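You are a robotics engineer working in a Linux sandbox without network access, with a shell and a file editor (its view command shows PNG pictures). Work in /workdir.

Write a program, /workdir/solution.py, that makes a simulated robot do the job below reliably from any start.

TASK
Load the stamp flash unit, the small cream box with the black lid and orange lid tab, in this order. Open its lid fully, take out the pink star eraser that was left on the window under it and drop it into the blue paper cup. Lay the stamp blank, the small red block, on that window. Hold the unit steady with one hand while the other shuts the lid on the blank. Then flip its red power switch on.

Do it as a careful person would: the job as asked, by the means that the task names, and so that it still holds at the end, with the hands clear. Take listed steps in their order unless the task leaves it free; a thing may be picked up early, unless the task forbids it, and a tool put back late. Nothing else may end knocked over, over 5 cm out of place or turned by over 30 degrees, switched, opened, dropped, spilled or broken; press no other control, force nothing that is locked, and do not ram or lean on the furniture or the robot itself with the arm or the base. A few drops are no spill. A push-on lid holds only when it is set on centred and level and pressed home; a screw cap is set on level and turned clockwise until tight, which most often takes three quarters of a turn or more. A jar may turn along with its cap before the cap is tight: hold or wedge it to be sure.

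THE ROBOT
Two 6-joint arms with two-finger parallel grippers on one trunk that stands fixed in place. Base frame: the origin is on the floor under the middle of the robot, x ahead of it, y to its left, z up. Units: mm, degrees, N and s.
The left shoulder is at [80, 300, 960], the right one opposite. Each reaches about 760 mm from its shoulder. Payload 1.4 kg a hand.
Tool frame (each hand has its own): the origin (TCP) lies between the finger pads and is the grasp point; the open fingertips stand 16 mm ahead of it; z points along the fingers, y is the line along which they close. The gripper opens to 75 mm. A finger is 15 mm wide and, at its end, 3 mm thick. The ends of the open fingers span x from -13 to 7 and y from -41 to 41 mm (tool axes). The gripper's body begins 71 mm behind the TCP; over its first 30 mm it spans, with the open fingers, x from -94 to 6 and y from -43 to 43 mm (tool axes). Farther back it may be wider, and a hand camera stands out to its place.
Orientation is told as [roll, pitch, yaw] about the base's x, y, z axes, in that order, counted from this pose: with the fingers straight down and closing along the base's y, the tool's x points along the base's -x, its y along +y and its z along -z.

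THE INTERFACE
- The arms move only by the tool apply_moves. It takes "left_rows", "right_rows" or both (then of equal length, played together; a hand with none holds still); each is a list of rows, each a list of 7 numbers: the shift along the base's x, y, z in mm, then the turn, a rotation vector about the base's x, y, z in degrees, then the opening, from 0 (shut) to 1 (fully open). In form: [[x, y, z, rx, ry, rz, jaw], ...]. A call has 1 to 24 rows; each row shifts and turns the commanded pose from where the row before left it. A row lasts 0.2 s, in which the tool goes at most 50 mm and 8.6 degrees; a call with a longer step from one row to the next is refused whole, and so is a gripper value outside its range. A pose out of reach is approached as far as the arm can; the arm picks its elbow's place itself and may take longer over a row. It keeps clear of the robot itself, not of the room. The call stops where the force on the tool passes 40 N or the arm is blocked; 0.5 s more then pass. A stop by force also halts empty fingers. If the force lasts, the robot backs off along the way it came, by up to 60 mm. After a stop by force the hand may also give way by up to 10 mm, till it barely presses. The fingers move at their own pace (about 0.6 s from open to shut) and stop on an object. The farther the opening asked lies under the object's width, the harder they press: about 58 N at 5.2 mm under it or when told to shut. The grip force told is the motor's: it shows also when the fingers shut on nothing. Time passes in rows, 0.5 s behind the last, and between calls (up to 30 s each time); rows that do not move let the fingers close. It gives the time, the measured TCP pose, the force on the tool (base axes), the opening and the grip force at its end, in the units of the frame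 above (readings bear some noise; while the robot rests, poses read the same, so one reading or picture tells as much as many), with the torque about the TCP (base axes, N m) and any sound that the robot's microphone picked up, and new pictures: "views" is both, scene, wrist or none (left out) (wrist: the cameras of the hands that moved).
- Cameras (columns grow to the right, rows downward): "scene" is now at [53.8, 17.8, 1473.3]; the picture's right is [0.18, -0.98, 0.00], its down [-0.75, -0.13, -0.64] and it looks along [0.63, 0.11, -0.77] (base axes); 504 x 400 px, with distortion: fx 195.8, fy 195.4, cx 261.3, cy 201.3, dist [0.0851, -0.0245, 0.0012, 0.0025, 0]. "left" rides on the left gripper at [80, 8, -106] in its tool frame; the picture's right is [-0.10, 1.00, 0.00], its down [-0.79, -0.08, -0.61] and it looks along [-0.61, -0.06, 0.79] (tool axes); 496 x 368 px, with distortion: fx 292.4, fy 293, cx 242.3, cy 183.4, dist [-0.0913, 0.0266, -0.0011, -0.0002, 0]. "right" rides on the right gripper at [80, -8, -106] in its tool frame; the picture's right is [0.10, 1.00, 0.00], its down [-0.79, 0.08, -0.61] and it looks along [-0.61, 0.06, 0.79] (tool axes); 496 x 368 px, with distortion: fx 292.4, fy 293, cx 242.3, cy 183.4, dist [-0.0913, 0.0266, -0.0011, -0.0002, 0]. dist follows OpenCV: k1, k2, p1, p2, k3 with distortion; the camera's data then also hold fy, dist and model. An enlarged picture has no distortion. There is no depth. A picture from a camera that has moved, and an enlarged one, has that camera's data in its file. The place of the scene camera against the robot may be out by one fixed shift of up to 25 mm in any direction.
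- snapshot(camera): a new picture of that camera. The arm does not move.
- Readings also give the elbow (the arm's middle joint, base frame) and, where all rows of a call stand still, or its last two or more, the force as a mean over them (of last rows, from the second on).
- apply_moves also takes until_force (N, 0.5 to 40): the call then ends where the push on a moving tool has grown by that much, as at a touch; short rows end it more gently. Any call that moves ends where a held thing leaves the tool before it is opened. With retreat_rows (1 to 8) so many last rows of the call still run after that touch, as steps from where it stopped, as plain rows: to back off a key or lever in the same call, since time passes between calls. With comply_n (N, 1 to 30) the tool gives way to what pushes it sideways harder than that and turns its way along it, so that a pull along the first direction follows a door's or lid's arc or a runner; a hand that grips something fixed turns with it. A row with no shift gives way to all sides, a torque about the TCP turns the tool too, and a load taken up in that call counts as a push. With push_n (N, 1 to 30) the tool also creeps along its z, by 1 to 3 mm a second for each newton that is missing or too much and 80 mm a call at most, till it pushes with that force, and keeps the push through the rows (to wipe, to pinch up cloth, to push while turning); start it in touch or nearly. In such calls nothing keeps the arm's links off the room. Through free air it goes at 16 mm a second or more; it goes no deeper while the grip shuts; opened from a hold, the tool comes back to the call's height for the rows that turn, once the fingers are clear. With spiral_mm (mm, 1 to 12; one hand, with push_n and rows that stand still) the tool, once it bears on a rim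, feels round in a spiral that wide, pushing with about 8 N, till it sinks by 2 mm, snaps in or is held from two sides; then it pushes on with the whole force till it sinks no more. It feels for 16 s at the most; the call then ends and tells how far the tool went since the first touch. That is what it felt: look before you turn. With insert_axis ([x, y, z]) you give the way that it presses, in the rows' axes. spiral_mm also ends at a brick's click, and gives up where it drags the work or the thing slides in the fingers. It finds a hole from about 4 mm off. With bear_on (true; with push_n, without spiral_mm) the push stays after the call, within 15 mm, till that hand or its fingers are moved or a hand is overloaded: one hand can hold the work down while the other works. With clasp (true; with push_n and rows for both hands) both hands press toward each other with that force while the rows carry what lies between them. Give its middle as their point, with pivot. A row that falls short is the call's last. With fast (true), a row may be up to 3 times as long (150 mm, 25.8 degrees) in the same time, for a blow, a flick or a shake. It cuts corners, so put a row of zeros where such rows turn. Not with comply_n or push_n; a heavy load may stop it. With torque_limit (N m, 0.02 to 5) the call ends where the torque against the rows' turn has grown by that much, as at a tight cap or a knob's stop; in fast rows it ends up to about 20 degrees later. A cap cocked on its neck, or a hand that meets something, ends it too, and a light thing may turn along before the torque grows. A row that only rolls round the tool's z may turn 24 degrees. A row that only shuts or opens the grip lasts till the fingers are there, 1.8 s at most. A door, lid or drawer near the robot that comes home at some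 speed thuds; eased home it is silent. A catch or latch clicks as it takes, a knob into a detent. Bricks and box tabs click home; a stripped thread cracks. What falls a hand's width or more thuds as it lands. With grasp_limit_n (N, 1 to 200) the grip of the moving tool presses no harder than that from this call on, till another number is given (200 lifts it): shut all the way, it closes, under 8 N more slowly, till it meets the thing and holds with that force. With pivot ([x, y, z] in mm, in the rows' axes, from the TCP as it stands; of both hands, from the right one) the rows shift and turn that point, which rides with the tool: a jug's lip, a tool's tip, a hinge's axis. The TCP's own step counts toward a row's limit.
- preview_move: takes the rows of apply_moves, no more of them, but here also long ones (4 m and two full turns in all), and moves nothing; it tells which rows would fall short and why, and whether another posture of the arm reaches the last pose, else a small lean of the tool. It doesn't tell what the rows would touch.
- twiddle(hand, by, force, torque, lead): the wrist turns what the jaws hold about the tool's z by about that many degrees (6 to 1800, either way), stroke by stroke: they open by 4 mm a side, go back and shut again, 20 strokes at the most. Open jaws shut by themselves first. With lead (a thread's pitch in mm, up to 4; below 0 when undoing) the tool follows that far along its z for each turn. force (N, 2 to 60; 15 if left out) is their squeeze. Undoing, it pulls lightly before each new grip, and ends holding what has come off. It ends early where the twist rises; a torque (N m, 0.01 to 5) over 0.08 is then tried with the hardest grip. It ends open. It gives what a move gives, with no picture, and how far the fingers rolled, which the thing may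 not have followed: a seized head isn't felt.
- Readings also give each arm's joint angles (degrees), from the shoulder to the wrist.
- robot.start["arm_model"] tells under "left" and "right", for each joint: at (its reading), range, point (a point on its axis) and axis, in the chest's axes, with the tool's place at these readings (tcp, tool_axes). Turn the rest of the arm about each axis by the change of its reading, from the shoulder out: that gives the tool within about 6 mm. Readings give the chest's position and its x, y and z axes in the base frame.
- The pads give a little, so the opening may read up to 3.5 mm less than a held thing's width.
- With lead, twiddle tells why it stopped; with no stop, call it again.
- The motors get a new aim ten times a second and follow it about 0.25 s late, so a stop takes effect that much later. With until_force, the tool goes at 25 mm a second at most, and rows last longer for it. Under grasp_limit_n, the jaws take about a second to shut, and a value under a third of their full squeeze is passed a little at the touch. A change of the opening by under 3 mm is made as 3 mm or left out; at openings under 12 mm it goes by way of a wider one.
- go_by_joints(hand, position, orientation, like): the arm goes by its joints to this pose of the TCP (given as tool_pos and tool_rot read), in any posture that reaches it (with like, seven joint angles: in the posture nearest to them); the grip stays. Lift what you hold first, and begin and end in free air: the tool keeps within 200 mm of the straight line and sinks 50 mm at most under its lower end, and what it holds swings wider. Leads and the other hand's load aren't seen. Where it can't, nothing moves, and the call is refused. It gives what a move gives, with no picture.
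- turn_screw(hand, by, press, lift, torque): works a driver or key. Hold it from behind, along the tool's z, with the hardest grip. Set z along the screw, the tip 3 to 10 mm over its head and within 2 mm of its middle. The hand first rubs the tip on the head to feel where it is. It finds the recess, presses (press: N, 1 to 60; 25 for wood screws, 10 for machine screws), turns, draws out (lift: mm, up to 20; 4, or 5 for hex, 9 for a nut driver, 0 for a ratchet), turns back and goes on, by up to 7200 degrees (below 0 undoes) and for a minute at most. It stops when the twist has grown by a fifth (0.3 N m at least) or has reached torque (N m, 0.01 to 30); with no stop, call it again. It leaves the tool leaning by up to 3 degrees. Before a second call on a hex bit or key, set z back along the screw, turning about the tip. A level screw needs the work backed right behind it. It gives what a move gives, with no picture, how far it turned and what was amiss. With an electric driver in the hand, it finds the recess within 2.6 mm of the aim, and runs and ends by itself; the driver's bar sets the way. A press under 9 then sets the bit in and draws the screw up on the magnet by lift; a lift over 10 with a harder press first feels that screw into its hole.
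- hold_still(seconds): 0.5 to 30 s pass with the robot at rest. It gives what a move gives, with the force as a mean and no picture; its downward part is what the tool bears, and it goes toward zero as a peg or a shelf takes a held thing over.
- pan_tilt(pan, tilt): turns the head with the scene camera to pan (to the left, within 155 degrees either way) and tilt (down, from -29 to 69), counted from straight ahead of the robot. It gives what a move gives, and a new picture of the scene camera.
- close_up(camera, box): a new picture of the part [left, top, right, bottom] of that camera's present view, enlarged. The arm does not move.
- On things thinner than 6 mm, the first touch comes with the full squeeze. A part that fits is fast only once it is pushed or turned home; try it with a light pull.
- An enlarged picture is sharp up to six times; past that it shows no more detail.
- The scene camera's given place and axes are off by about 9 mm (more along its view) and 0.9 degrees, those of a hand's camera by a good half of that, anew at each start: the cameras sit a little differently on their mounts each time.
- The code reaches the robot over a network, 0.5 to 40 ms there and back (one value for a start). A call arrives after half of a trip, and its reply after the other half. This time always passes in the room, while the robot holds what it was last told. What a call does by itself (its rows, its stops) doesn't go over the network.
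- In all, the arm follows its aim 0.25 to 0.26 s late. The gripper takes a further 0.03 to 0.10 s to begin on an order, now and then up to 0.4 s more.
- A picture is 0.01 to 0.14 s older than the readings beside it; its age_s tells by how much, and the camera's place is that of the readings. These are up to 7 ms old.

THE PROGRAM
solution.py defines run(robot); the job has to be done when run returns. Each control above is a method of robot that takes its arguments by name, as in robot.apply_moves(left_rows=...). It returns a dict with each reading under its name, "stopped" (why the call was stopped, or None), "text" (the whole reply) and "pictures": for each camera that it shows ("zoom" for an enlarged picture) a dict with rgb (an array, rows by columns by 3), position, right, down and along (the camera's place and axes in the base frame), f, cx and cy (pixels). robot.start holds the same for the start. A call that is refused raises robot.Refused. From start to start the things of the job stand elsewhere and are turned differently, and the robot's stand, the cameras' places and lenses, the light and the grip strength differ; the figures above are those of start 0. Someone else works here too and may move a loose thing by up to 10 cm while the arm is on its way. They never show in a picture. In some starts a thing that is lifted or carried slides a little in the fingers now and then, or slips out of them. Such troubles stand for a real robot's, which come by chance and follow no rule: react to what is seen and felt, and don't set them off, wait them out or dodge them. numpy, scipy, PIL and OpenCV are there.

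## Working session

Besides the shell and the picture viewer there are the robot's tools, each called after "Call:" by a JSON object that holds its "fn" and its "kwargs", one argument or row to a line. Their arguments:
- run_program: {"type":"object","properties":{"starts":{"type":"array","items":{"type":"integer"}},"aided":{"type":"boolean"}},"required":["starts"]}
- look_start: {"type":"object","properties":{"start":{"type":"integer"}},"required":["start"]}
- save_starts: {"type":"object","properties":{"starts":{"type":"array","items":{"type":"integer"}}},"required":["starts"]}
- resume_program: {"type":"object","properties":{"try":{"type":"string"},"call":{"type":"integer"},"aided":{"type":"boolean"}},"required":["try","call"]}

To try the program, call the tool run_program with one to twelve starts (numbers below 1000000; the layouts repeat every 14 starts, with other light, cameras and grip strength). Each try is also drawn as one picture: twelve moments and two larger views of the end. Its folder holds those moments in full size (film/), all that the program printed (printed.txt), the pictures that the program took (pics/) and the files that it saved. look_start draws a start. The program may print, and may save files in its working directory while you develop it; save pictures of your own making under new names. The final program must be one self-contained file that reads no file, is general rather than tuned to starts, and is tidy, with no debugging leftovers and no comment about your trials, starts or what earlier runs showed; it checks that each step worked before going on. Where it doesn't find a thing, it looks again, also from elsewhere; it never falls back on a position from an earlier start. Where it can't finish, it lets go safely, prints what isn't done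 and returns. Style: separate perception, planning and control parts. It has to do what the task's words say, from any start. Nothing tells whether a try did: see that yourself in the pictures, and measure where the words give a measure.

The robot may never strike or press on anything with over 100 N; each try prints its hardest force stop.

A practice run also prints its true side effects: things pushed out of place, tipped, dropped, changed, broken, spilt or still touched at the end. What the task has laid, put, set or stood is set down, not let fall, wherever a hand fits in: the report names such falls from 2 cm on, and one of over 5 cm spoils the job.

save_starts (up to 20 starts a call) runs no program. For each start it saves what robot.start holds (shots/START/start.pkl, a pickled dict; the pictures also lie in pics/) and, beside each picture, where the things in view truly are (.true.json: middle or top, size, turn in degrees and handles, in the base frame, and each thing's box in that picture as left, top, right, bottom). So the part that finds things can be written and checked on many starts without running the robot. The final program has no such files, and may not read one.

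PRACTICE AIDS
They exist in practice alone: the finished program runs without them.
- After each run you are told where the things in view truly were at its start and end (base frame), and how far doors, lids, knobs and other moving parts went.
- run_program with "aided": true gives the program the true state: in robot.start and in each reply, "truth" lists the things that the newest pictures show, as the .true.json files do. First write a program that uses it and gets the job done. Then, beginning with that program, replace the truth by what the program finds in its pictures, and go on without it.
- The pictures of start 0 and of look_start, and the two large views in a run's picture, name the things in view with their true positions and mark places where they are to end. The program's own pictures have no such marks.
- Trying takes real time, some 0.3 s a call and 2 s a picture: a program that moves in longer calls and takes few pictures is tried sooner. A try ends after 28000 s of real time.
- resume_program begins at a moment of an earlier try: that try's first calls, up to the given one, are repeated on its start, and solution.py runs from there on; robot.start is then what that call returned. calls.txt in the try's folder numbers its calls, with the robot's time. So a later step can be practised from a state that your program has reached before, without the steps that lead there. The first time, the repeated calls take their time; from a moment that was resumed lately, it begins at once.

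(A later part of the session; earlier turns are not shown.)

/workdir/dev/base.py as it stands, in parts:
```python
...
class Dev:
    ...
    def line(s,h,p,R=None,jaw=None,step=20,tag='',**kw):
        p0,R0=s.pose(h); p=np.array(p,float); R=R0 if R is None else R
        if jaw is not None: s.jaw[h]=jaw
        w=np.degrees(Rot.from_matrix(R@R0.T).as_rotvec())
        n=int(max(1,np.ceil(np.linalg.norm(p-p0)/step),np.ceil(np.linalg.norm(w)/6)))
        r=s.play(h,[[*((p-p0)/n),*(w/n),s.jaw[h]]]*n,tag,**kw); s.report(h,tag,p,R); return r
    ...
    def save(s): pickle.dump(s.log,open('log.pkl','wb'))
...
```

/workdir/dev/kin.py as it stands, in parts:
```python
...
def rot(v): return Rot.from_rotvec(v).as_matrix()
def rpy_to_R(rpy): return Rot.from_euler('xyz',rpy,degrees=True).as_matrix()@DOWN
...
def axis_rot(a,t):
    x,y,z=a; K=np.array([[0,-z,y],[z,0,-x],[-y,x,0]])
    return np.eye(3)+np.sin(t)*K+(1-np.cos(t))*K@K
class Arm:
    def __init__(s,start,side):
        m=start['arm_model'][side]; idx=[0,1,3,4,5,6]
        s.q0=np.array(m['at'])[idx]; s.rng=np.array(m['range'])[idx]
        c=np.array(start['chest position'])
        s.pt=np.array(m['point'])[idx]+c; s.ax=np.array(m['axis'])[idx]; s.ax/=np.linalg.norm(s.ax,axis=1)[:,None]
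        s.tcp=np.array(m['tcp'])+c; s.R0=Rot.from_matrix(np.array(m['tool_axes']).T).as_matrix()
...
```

View /tmp/a.png

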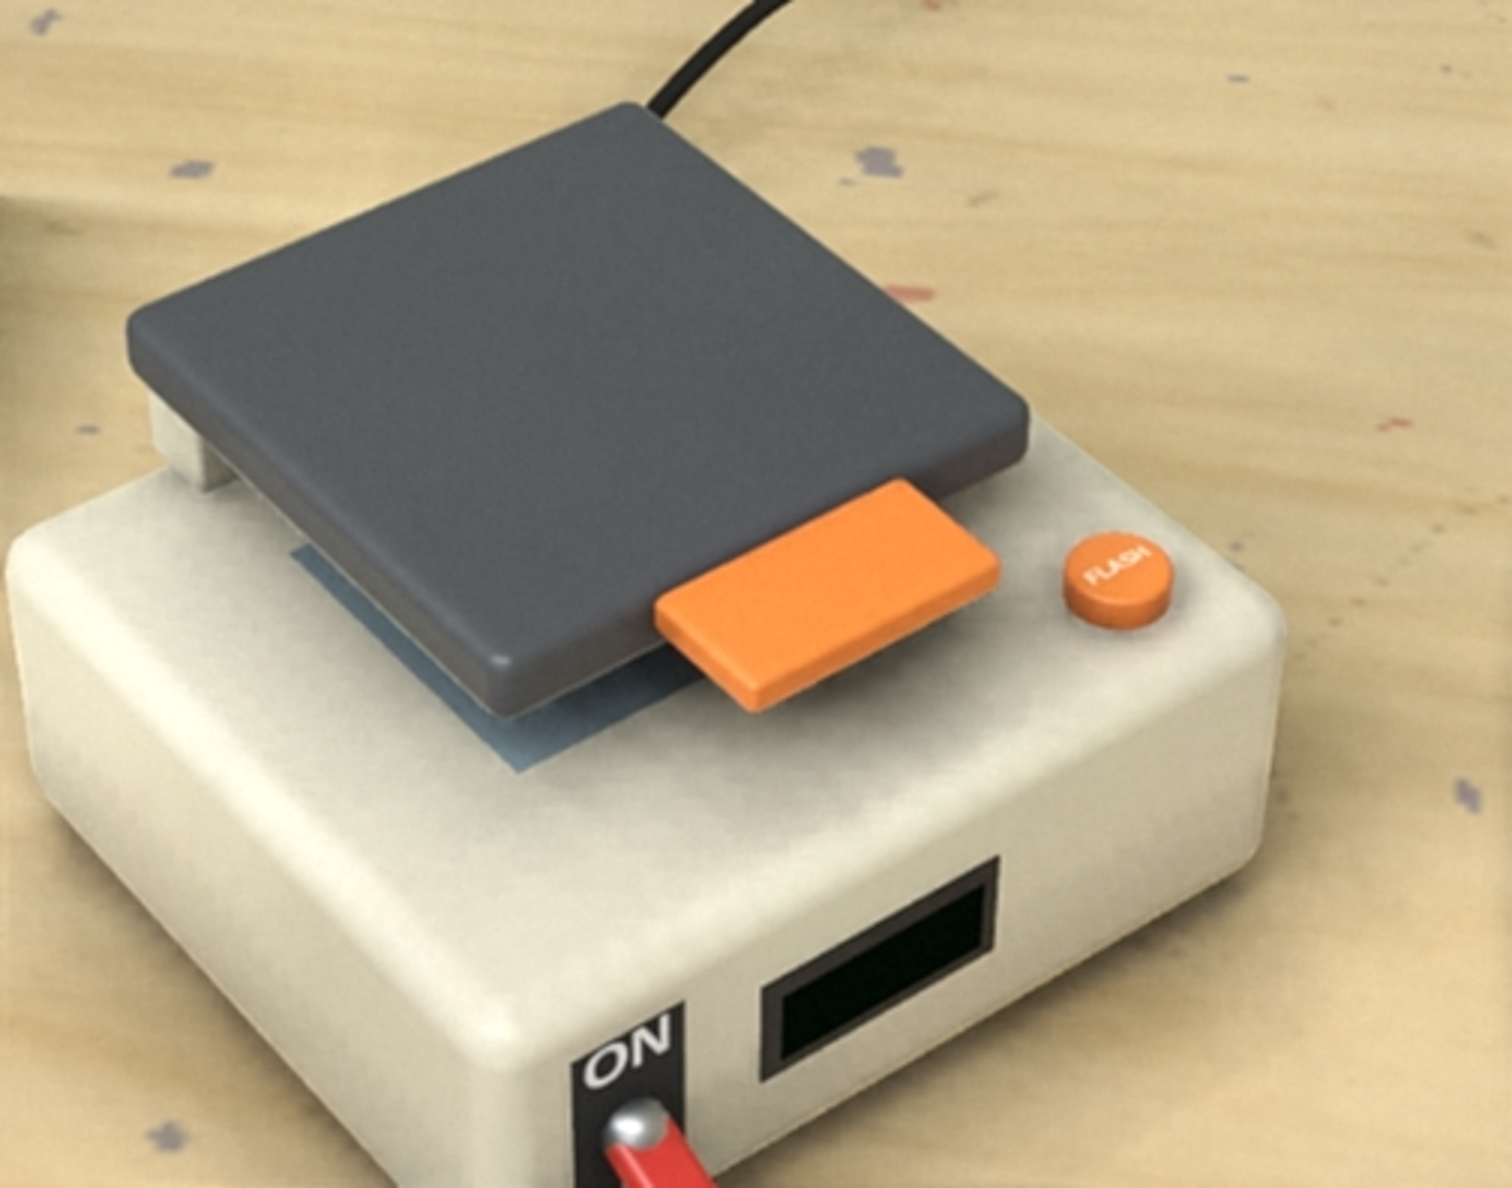

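View /tmp/b.png

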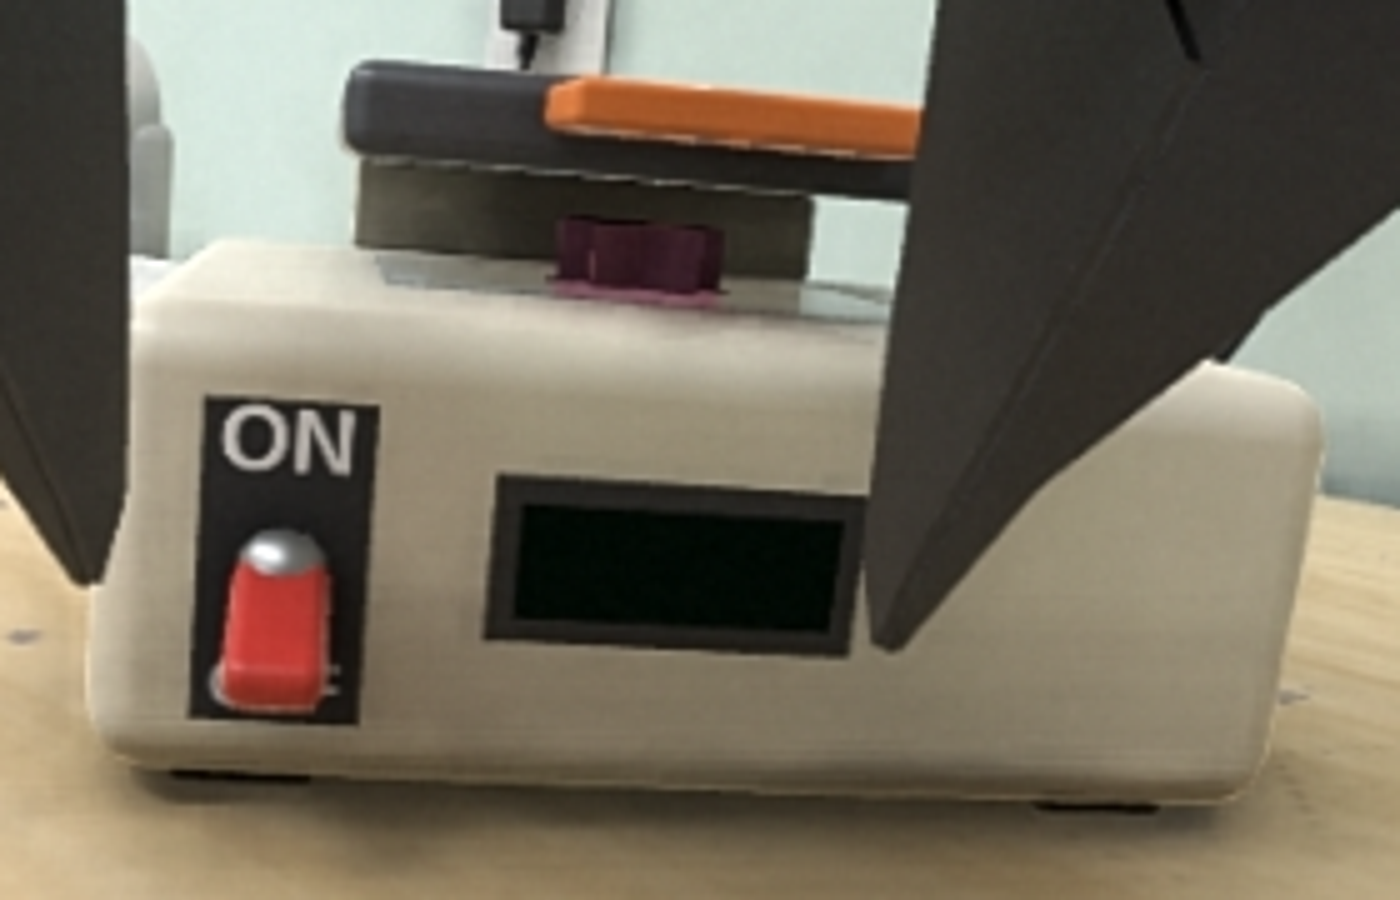

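View /tmp/c.png

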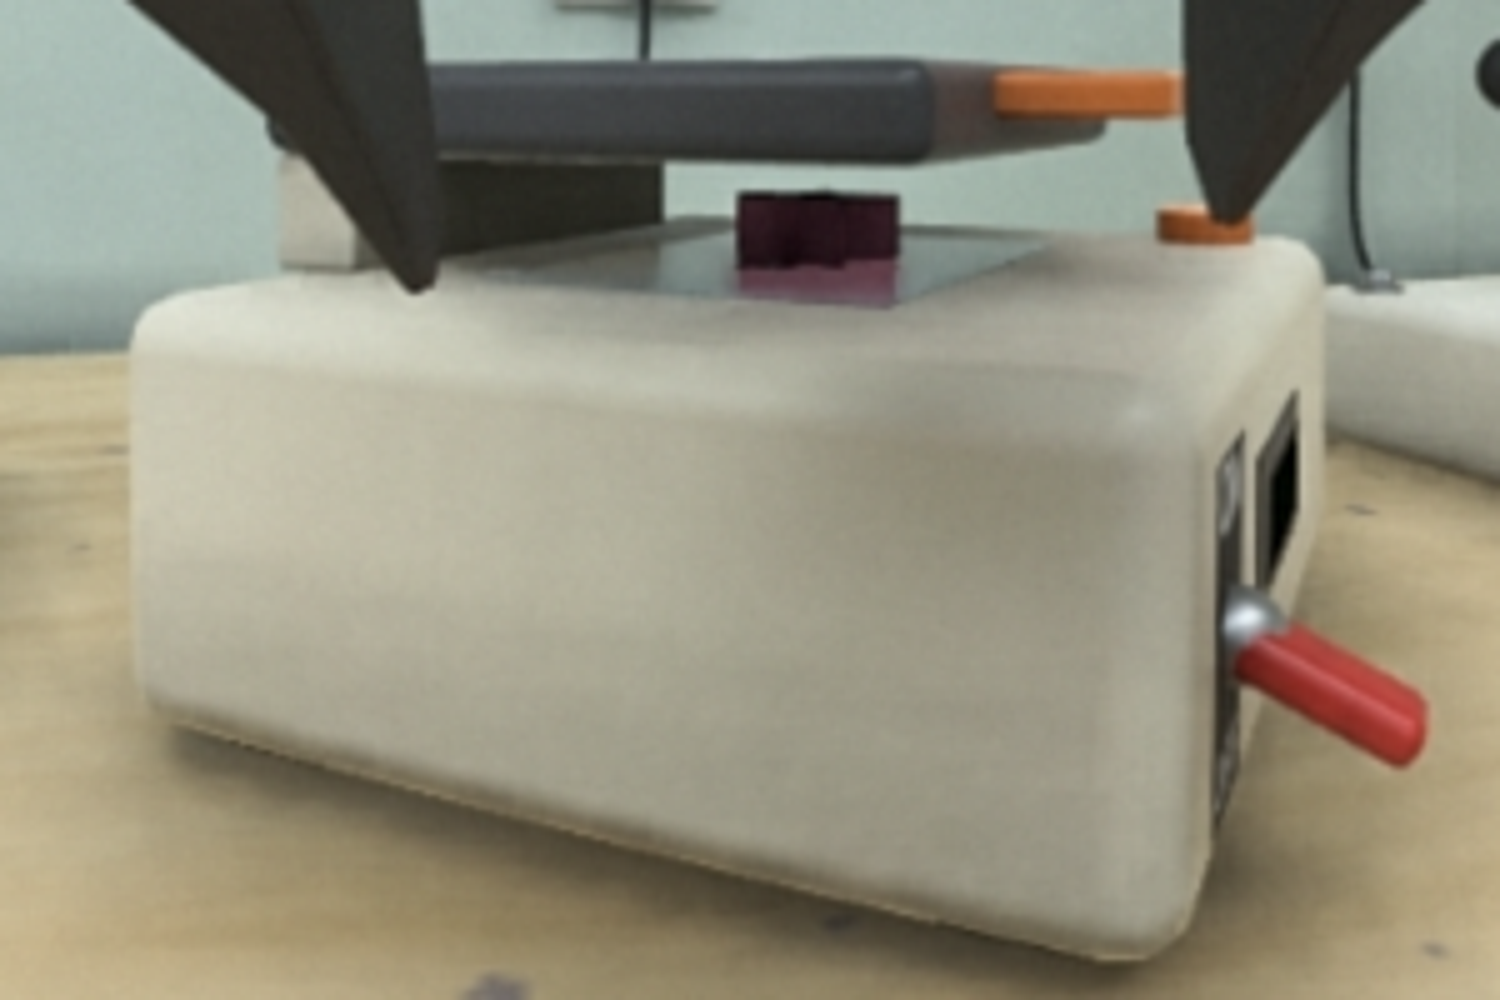

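```bash
cd /workdir/dev; cat > vis.py <<'EOF'
import numpy as np, cv2, copy
from kin import *
from scipy.ndimage import map_coordinates
def unit(v): return v/np.linalg.norm(v,axis=-1,keepdims=True)
class View:
    def __init__(s,pic):
        s.rgb=pic['rgb']; s.pos=np.array(pic['position'],float)
        s.R=Rot.from_matrix(np.array([pic['right'],pic['down'],pic['along']],float).T).as_matrix()
        s.f=np.array([pic['f'],pic.get('fy',pic['f'])]); s.c=np.array([pic['cx'],pic['cy']])
        s.dist=np.array(pic.get('dist',np.zeros(5)),float); s.h,s.w=s.rgb.shape[:2]
        s.cache={}; s.free=np.ones((s.h,s.w),bool)
    def moved(s,x):
        v=copy.copy(s); v.pos=s.pos+x[:3]; v.R=rot(np.radians(x[3:6]))@s.R; return v
    def project(s,X):
        d=(np.asarray(X,float)-s.pos)@s.R; z=np.maximum(d[...,2],1.0)
        x,y=np.clip(d[...,0]/z,-2,2),np.clip(d[...,1]/z,-2,2)
        k1,k2,p1,p2,_=s.dist; r2=x*x+y*y; q=np.minimum(r2,2.5); g=1+k1*q+k2*q*q
        return np.stack([x*g+2*p1*x*y+p2*(r2+2*x*x), y*g+p1*(r2+2*y*y)+2*p2*x*y],-1)*s.f+s.c
    def rays(s,px):
        px=np.asarray(px,float); K=np.array([[s.f[0],0,s.c[0]],[0,s.f[1],s.c[1]],[0,0,1]])
        n=cv2.undistortPoints(px.reshape(-1,1,2),K,s.dist).reshape(-1,2)
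        return unit(np.c_[n,np.ones(len(n))]@s.R.T).reshape(px.shape[:-1]+(3,))
    def hit(s,px,P,n=(0,0,1)):
        d=s.rays(px); n=np.array(n,float)
        return s.pos+d*(((np.array(P)-s.pos)@n)/(d@n))[...,None]
    def channel(s,name,blur):
        if (name,blur) not in s.cache:
            L=np.log(cv2.GaussianBlur(s.rgb.astype(np.float32),(0,0),blur)+25)
            r,g,b=L[...,0],L[...,1],L[...,2]
            s.cache[name,blur]={'dark':lambda:-(r+g+b)/3,'orange':lambda:(r-0.5*g-0.5*b),'red':lambda:r-g,'pale':lambda:(b-r)*2}[name]()
        return s.cache[name,blur]
class Box:
    def __init__(s,name,lo,hi,r,shade,R=np.eye(3),t=np.zeros(3)):
        lo,hi=np.array(lo,float),np.array(hi,float)
        s.name,s.r,s.shade=name,r,shade; s.R=R; s.c=R@((lo+hi)/2)+t; s.half=(hi-lo)/2
    def outline(s,eye,step):
        e=(eye-s.c)@s.R; h=s.half-s.r; P=[];N=[];T=[];I=[]
        for k in range(3):
            i,j=(k+1)%3,(k+2)%3
            if h[k]<1.5: continue
            for a in (-1,1):
                for b in (-1,1):
                    d=np.array([a*e[i]-h[i],b*e[j]-h[j]]); L=np.hypot(*d)
                    if L<=s.r: continue
                    for side in (-1,1):
                        t=np.arctan2(d[1],d[0])+side*np.arccos(s.r/L); n2=np.array([np.cos(t),np.sin(t)])
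                        if n2.min()<0: continue
                        m=max(2,int(2*h[k]/step)); p=np.zeros((m,3)); n=np.zeros(3)
                        n[i],n[j]=a*n2[0],b*n2[1]
                        p[:,k]=((np.arange(m)+.5)/m*2-1)*max(h[k]-1,1); p[:,i]=a*h[i]; p[:,j]=b*h[j]
                        P.append(p+s.r*n); N.append(np.tile(n,(m,1))); T.append(np.tile(np.eye(3)[k],(m,1)))
        if not P: return np.zeros((0,3)),np.zeros((0,3)),np.zeros((0,3))
        return np.vstack(P)@s.R.T+s.c,np.vstack(N)@s.R.T,np.vstack(T)@s.R.T
    def span(s,eye,P,grow=0):
        e=(eye-s.c)@s.R; d=(P-eye)@s.R; d=np.where(np.abs(d)<1e-9,1e-9,d); h=s.half+grow
        a,b=(-h-e)/d,(h-e)/d
        return np.minimum(a,b).max(1),np.maximum(a,b).min(1)
    def hides(s,eye,P):
        a,b=s.span(eye,P,-0.3*s.r-0.05); return (a<b)&(a<0.999)&(b>0)
class Disc(Box):
    def outline(s,eye,step):
        e=(eye-s.c)@s.R; r=s.half[0]; t=np.linspace(0,2*np.pi,max(12,int(9*r/step)),endpoint=False)
        rad=np.c_[np.cos(t),np.sin(t),0*t]; T=np.c_[-np.sin(t),np.cos(t),0*t]
        near=(rad@e>r); top=near!=(e[2]>0)
        P=rad*r+np.outer(np.where(top,1,-1),[0,0,s.half[2]])
        N=unit(np.cross(T,P-e)); N*=np.sign((N*P).sum(1))[:,None]
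        return P@s.R.T+s.c,N@s.R.T,T@s.R.T
G0=dict(bu=100,bv=90,bz0=3,bz1=80,br=10, lu=65,lv0=-48,lv1=90,lz0=103,lz1=118,lr=4, tu=30,tv0=-79,tv1=-45,tz0=110,tz1=118,tr=2,
        du0=-38,du1=25,dz0=30,dz1=60, pu=15,pz0=13,pz1=70, wu=50,wv0=-37,wv1=43, kr=11,kz=88, su=7,sl=33,sh=5)
def unit_parts(g,R,t,lid=0,sw=0):
    B=lambda n,lo,hi,r,sh,Rl=np.eye(3),tl=np.zeros(3),K=Box: K(n,lo,hi,r,sh,R@Rl,R@tl+t)
    H=np.array([0,85,110.]); Rl=axis_rot((-1,0,0),np.radians(lid)); tl=H-Rl@H
    Rs=axis_rot((1,0,0),np.radians(24-sw)); S=np.array([-70,-90,42.])
    return [B('body',(-g['bu'],-g['bv'],g['bz0']),(g['bu'],g['bv'],g['bz1']),g['br'],'pale'),
        B('lid',(-g['lu'],g['lv0'],g['lz0']),(g['lu'],g['lv1'],g['lz1']),g['lr'],'dark',Rl,tl),
        B('tab',(-g['tu'],g['tv0'],g['tz0']),(g['tu'],g['tv1'],g['tz1']),g['tr'],'orange',Rl,tl),
        B('display',(g['du0'],-90.8,g['dz0']),(g['du1'],-90,g['dz1']),0,'dark'),
        B('plate',(-70-g['pu'],-90.5,g['pz0']),(-70+g['pu'],-90,g['pz1']),0,'dark'),
        B('window',(-g['wu'],g['wv0'],80),(g['wu'],g['wv1'],80.3),0,'dark'),
        B('button',(70-g['kr'],-64-g['kr'],80),(70+g['kr'],-64+g['kr'],g['kz']),0,'orange',K=Disc),
        B('lever',(-g['su'],-g['sl'],-g['sh']),(g['su'],-5,g['sh']),2.5,'red',Rs,S),
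        B('hinge',(-60,70,80),(60,88,102),1,None)]
def samples(v,parts,step=6):
    out=[]
    for k,p in enumerate(parts):
        if not p.shade: continue
        P,N,T=p.outline(v.pos,step)
        if not len(P): continue
        ok=np.ones(len(P),bool)
        for o in parts:
            if o is not p: ok&=~o.hides(v.pos,P)
        px=v.project(P); tn=unit(v.project(P+T)-px+1e-9); n=np.c_[-tn[:,1],tn[:,0]]
        n*=np.sign(((v.project(P+N)-px)*n).sum(1))[:,None]
        ok&=(px[:,0]>3)&(px[:,0]<v.w-4)&(px[:,1]>3)&(px[:,1]<v.h-4)
        out.append((P[ok],px[ok],n[ok],np.full(ok.sum(),k)))
    return [np.concatenate(a) for a in zip(*out)]
def find_edges(v,parts,px,n,K,reach,blur):
    t=np.arange(-reach-1,reach+1.01,0.5); Q=px[:,None]+t[None,:,None]*n[:,None]
    prof=np.zeros(Q.shape[:2])
    for k in np.unique(K):
        m=K==k; prof[m]=map_coordinates(v.channel(parts[k].shade,blur),[Q[m,:,1],Q[m,:,0]],order=1,mode='nearest')
    d=(prof[:,:-4]-prof[:,4:])*max(blur,1); t=t[2:-2]
    pale=np.array([p.shade=='pale' for p in parts])[K]; d[pale]=np.abs(d[pale])
    free=v.free[np.clip(Q[:,2:-2,1].round().astype(int),0,v.h-1),np.clip(Q[:,2:-2,0].round().astype(int),0,v.w-1)]
    d=d*free
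    i=np.clip((d*(1-0.3*(t/reach)**2)).argmax(1),1,len(t)-2); a=np.arange(len(i))
    y0,y1,y2=d[a,i-1],d[a,i],d[a,i+1]
    off=t[i]+0.5*np.clip(0.5*(y0-y2)/np.minimum(y0-2*y1+y2,-1e-6),-1,1)
    return off,y1*(y0>0)*(y2>0)
def hand_mask(v):
    g=cv2.GaussianBlur(v.rgb,(0,0),1).max(2)
    return g
def draw(v,parts,scale=2,found=None):
    im=cv2.resize(v.rgb,None,fx=scale,fy=scale,interpolation=cv2.INTER_CUBIC)
    P,px,n,K=samples(v,parts,3)
    for p in px: cv2.circle(im,tuple(((p+.5)*scale-.5).round().astype(int)),1,(0,255,0),-1)
    return im
EOF
cat > cal1.py <<'EOF'
from vis import *
import pickle
from PIL import Image
log=pickle.load(open('../runs/004_start0/log.pkl','rb'))
R=axis_rot((0,0,1),np.radians(-45)); t=np.array([670,100,880.])
ims=[]
for i,(tag,r) in enumerate(log):
    for c,p in r.get('pictures',{}).items():
        if (tag=='look') or i==2:
            ims.append(cv2.resize(draw(View(p),unit_parts(G0,R,t),1),(496,368)))
ims.append(ims[0]*0)
Image.fromarray(np.vstack([np.hstack(ims[:4]),np.hstack(ims[4:8])])).save('/tmp/a.png')
EOF
python3 cal1.py
```

```text
(no output)
```

View /tmp/a.png

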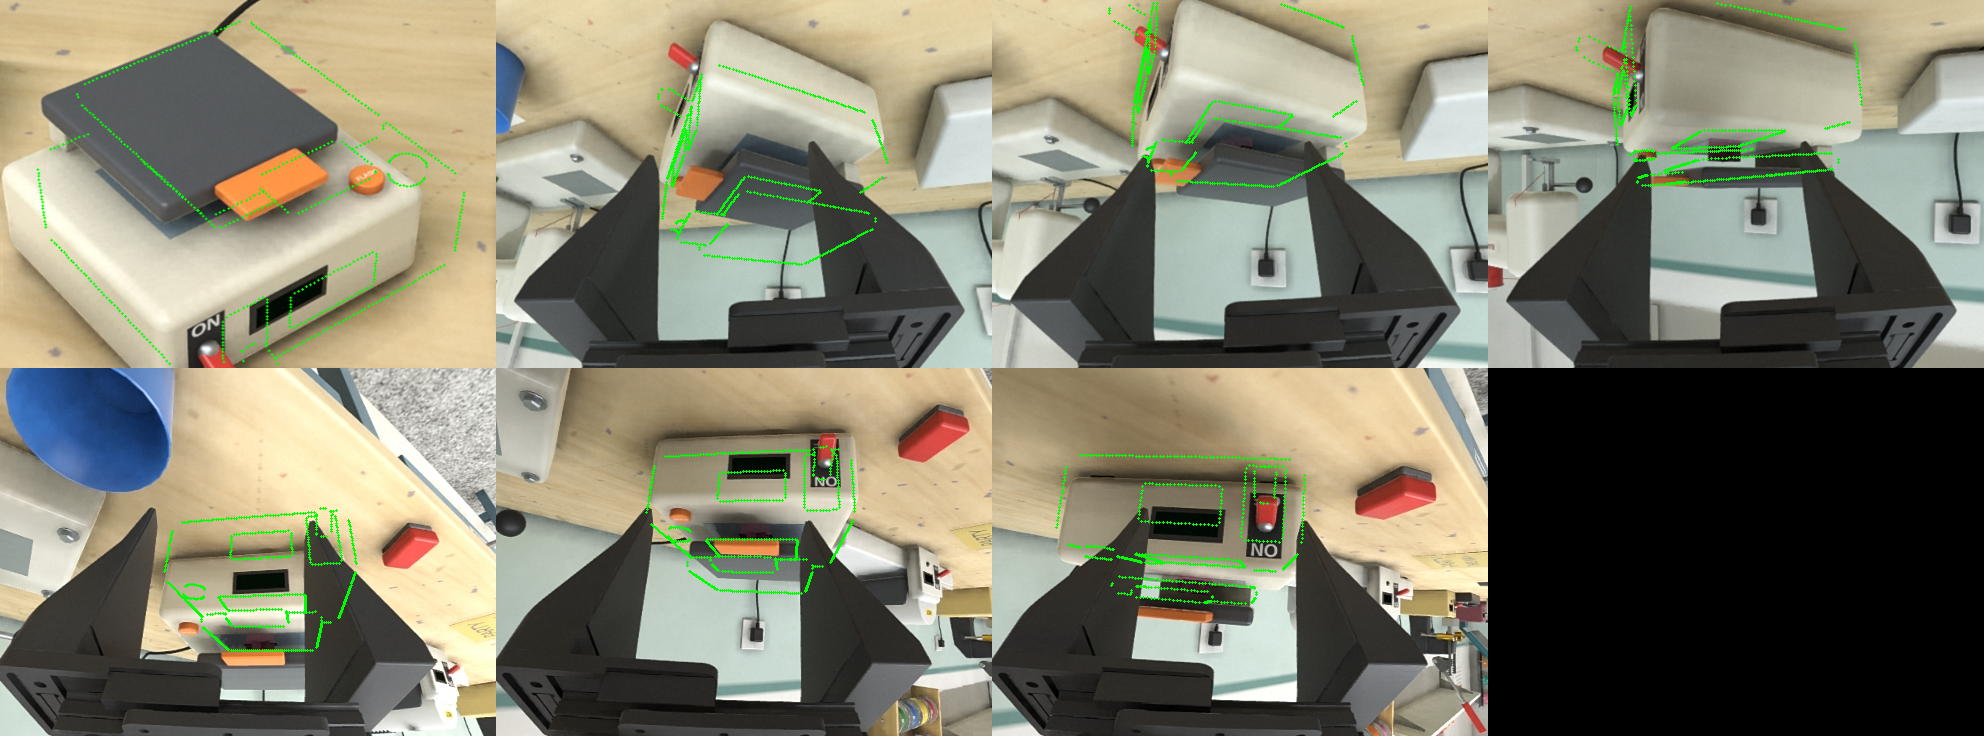

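```bash
cd /workdir; python3 -c "
from PIL import Image, ImageDraw
import numpy as np
out=[]
for f in ['037_left','041_left']:
    im=Image.open(f'runs/004_start0/pics/{f}.png').convert('RGB')
    im=Image.fromarray((255*(np.array(im)/255.)**0.6).astype('uint8')).crop((0,128,496,368)).resize((496*3,240*3),Image.BICUBIC)
    d=ImageDraw.Draw(im)
    for x in range(0,496,40): d.line([(x*3+1,0),(x*3+1,8)],fill='red'); d.text((x*3+3,8),str(x),fill='red')
    for y in range(140,368,20): d.line([(0,(y-128)*3+1),(8,(y-128)*3+1)],fill='red'); d.text((10,(y-128)*3),str(y),fill='red')
    out.append(np.array(im))
Image.fromarray(np.vstack(out)).save('/tmp/a.png')
"
```

```text
(no output)
```

View /tmp/a.png

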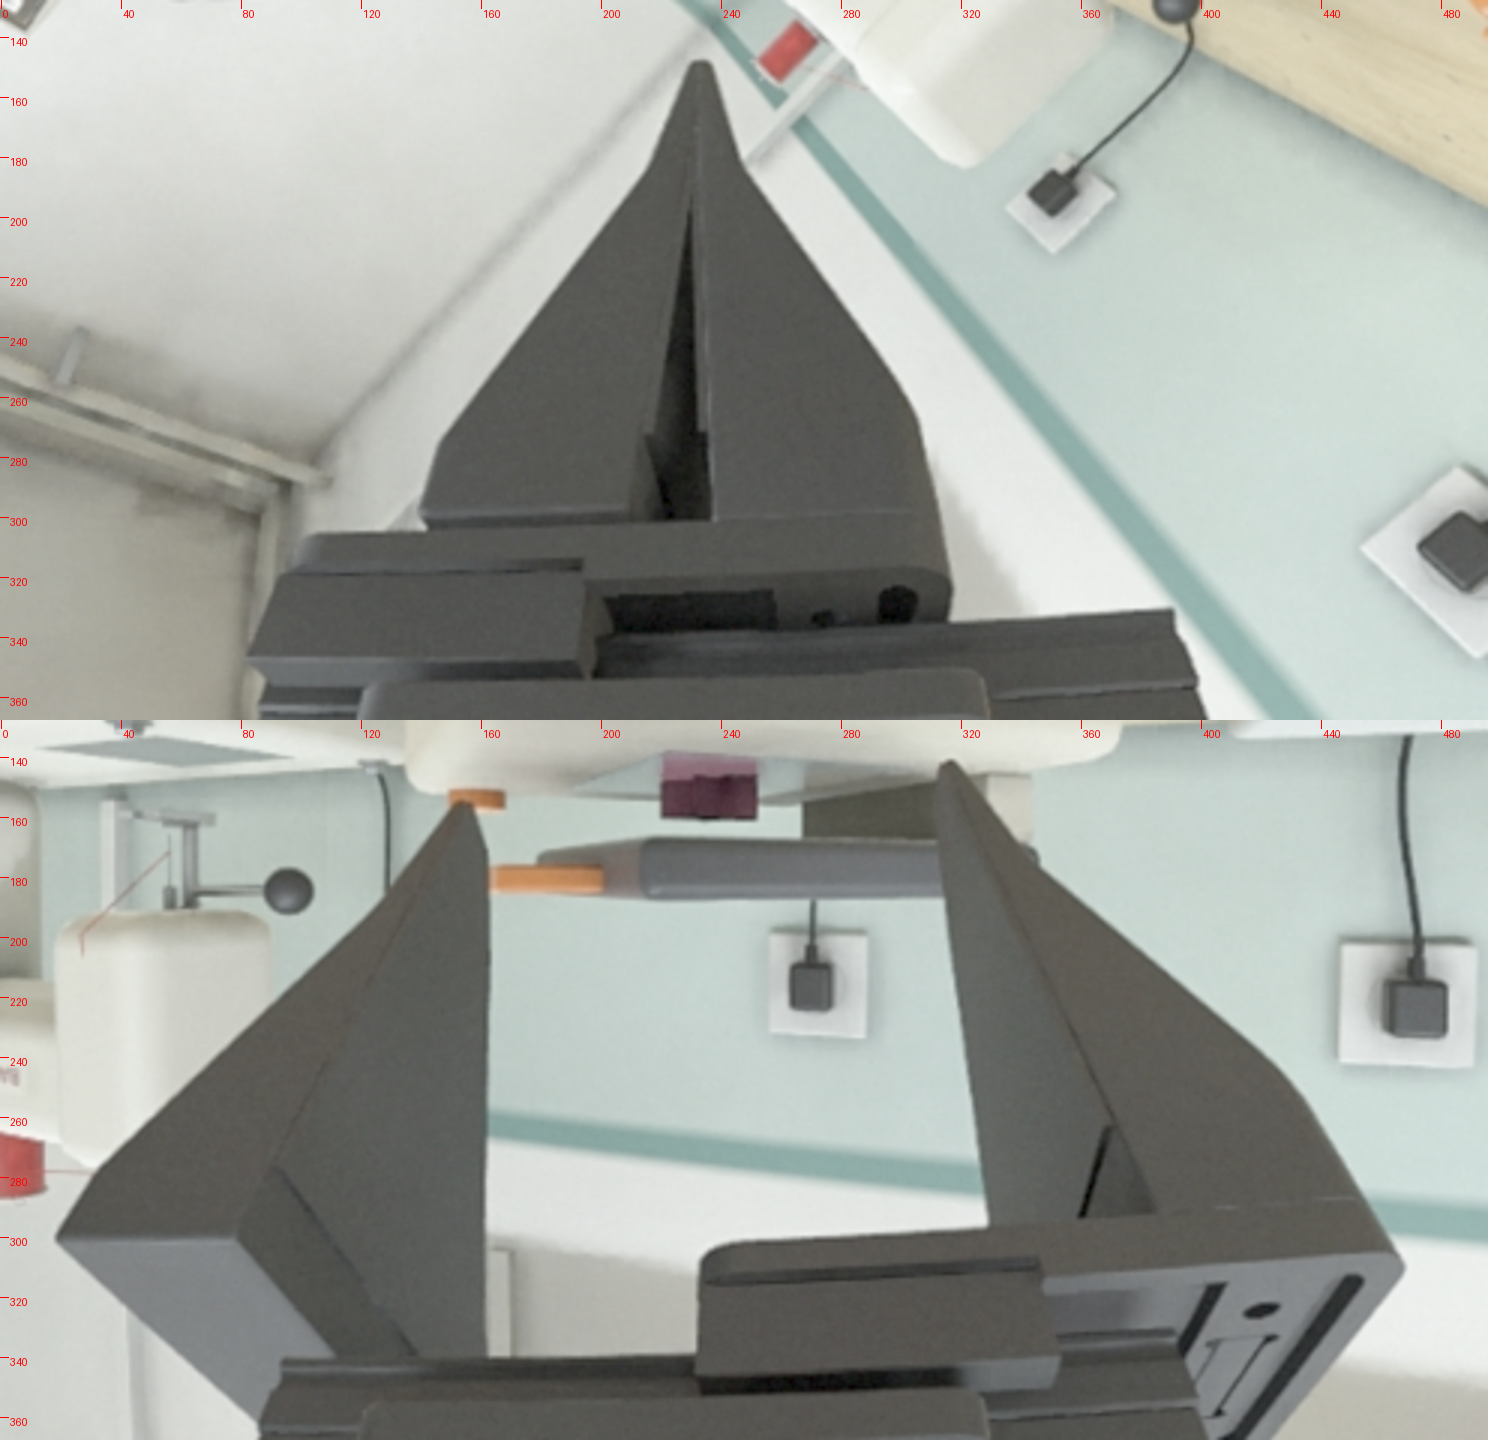

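```bash
cd /workdir/dev; cat > cal2.py <<'EOF'
from vis import *
import pickle
from PIL import Image
def toolview(r,h):
    v=View(r['pictures'][h]); p=np.array(r[h+'_tool_pos']); R=rpy_to_R(r[h+'_tool_rot'])
    v.pos=(v.pos-p)@R; v.R=R.T@v.R; return v
s=pickle.load(open('../shots/0/start.pkl','rb'))
v=toolview(s,'left'); print(v.pos,v.R.T)
def tri(a,b,sg):
    da,db=v.rays(np.array([a,b],float)); A=np.c_[da,-db]; t,res,_,_=np.linalg.lstsq(A,np.array([0,-sg*37.5,0]),rcond=None)
    return np.round(v.pos+da*t[0],1),np.round(np.sqrt(res),2)
for a,b,sg in [((231.5,147.5),(154.5,154.5),-1),((216,185),(124,193),-1),((146,275),(30,280),-1),((139.5,299),(18.5,300),-1),((235,147.3),(316,140.7),1),((247,182),(341,173),1),((304,264),(431,250),1),((316.5,322),(467.5,310),1)]:
    print(tri(a,b,sg))
for p,y in [((162,171),-37.5),((162.5,200),-37.5),((162,260),-37.5),((162,340),-37.5),((311.5,155),37.5),((318,210),37.5),((329,296),37.5)]:
    print(np.round(v.hit(np.array(p,float),(0,y,0),(0,1,0)),1))
ims=[]
for i in range(14):
    s=pickle.load(open(f'../shots/{i}/start.pkl','rb'))
    for h in ('left','right'):
        v=toolview(s,h); im=v.rgb.copy()
        for y in (-38.5,38.5): cv2.circle(im,tuple(v.project([5,y,16]).round().astype(int)),2,(255,0,0),-1)
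        if i<8: ims.append(im)
    print(i,v.f,v.c,v.pos.round(1))
Image.fromarray(np.vstack([np.hstack(ims[k:k+4]) for k in range(0,16,4)])).resize((1488,1104)).save('/tmp/a.png')
EOF
python3 cal2.py
```

```text
[  80.19645479    7.31350349 -105.6233464 ] [[-9.53893702e-02  9.95439885e-01 -5.51058125e-04]
 [-7.86375667e-01 -7.56949072e-02 -6.13093461e-01]
 [-6.10339396e-01 -5.80492604e-02  7.90010193e-01]]
(array([ 9.9, -4.5, 13.6]), array([0.15]))
(array([ 11.4,  -9.5, -16.3]), array([0.41]))
(array([ 11.3, -27.3, -56.2]), array([0.36]))
(array([ 10.1, -27.8, -63.1]), array([0.42]))
(array([10.8, -2.7, 11.9]), array([0.02]))
(array([  9.1,   2.4, -12.9]), array([0.71]))
(array([  9. ,  18.5, -53.7]), array([1.09]))
(array([  9.1,  18.8, -71.2]), array([0.09]))
[  5.4 -37.5   5.2]
[ -3.7 -37.5  -4.9]
[-19.8 -37.5 -26.4]
[-39.1 -37.5 -52.7]
[-10.   37.5  32. ]
[-29.5  37.5   8.2]
[-53.6  37.5 -28.2]
0 [292.4 293. ] [242.3 183.4] [  79.2   -8.1 -105.7]
1 [292.4 293. ] [242.3 183.4] [  80.    -7.3 -105.6]
2 [292.4 293. ] [242.3 183.4] [  78.6   -7.9 -105.7]
3 [292.4 293. ] [242.3 183.4] [  79.5   -8.2 -106. ]
4 [292.4 293. ] [242.3 183.4] [  79.3   -7.6 -106. ]
5 [292.4 293. ] [242.3 183.4] [  80.    -7.4 -105.7]
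6 [292.4 293. ] [242.3 183.4] [  79.9   -8.2 -105.3]
7 [292.4 293. ] [242.3 183.4] [  79.5   -8.3 -106. ]
8 [292.4 293. ] [242.3 183.4] [  79.9   -7.5 -106. ]
9 [292.4 293. ] [242.3 183.4] [  80.1   -7.5 -105.7]
10 [292.4 293. ] [242.3 183.4] [  79.5   -7.3 -106.1]
11 [292.4 293. ] [242.3 183.4] [  79.6   -7.3 -106.2]
12 [292.4 293. ] [242.3 183.4] [  79.5   -7.9 -105.8]
13 [292.4 293. ] [242.3 183.4] [  79.3   -7.2 -106.1]
```

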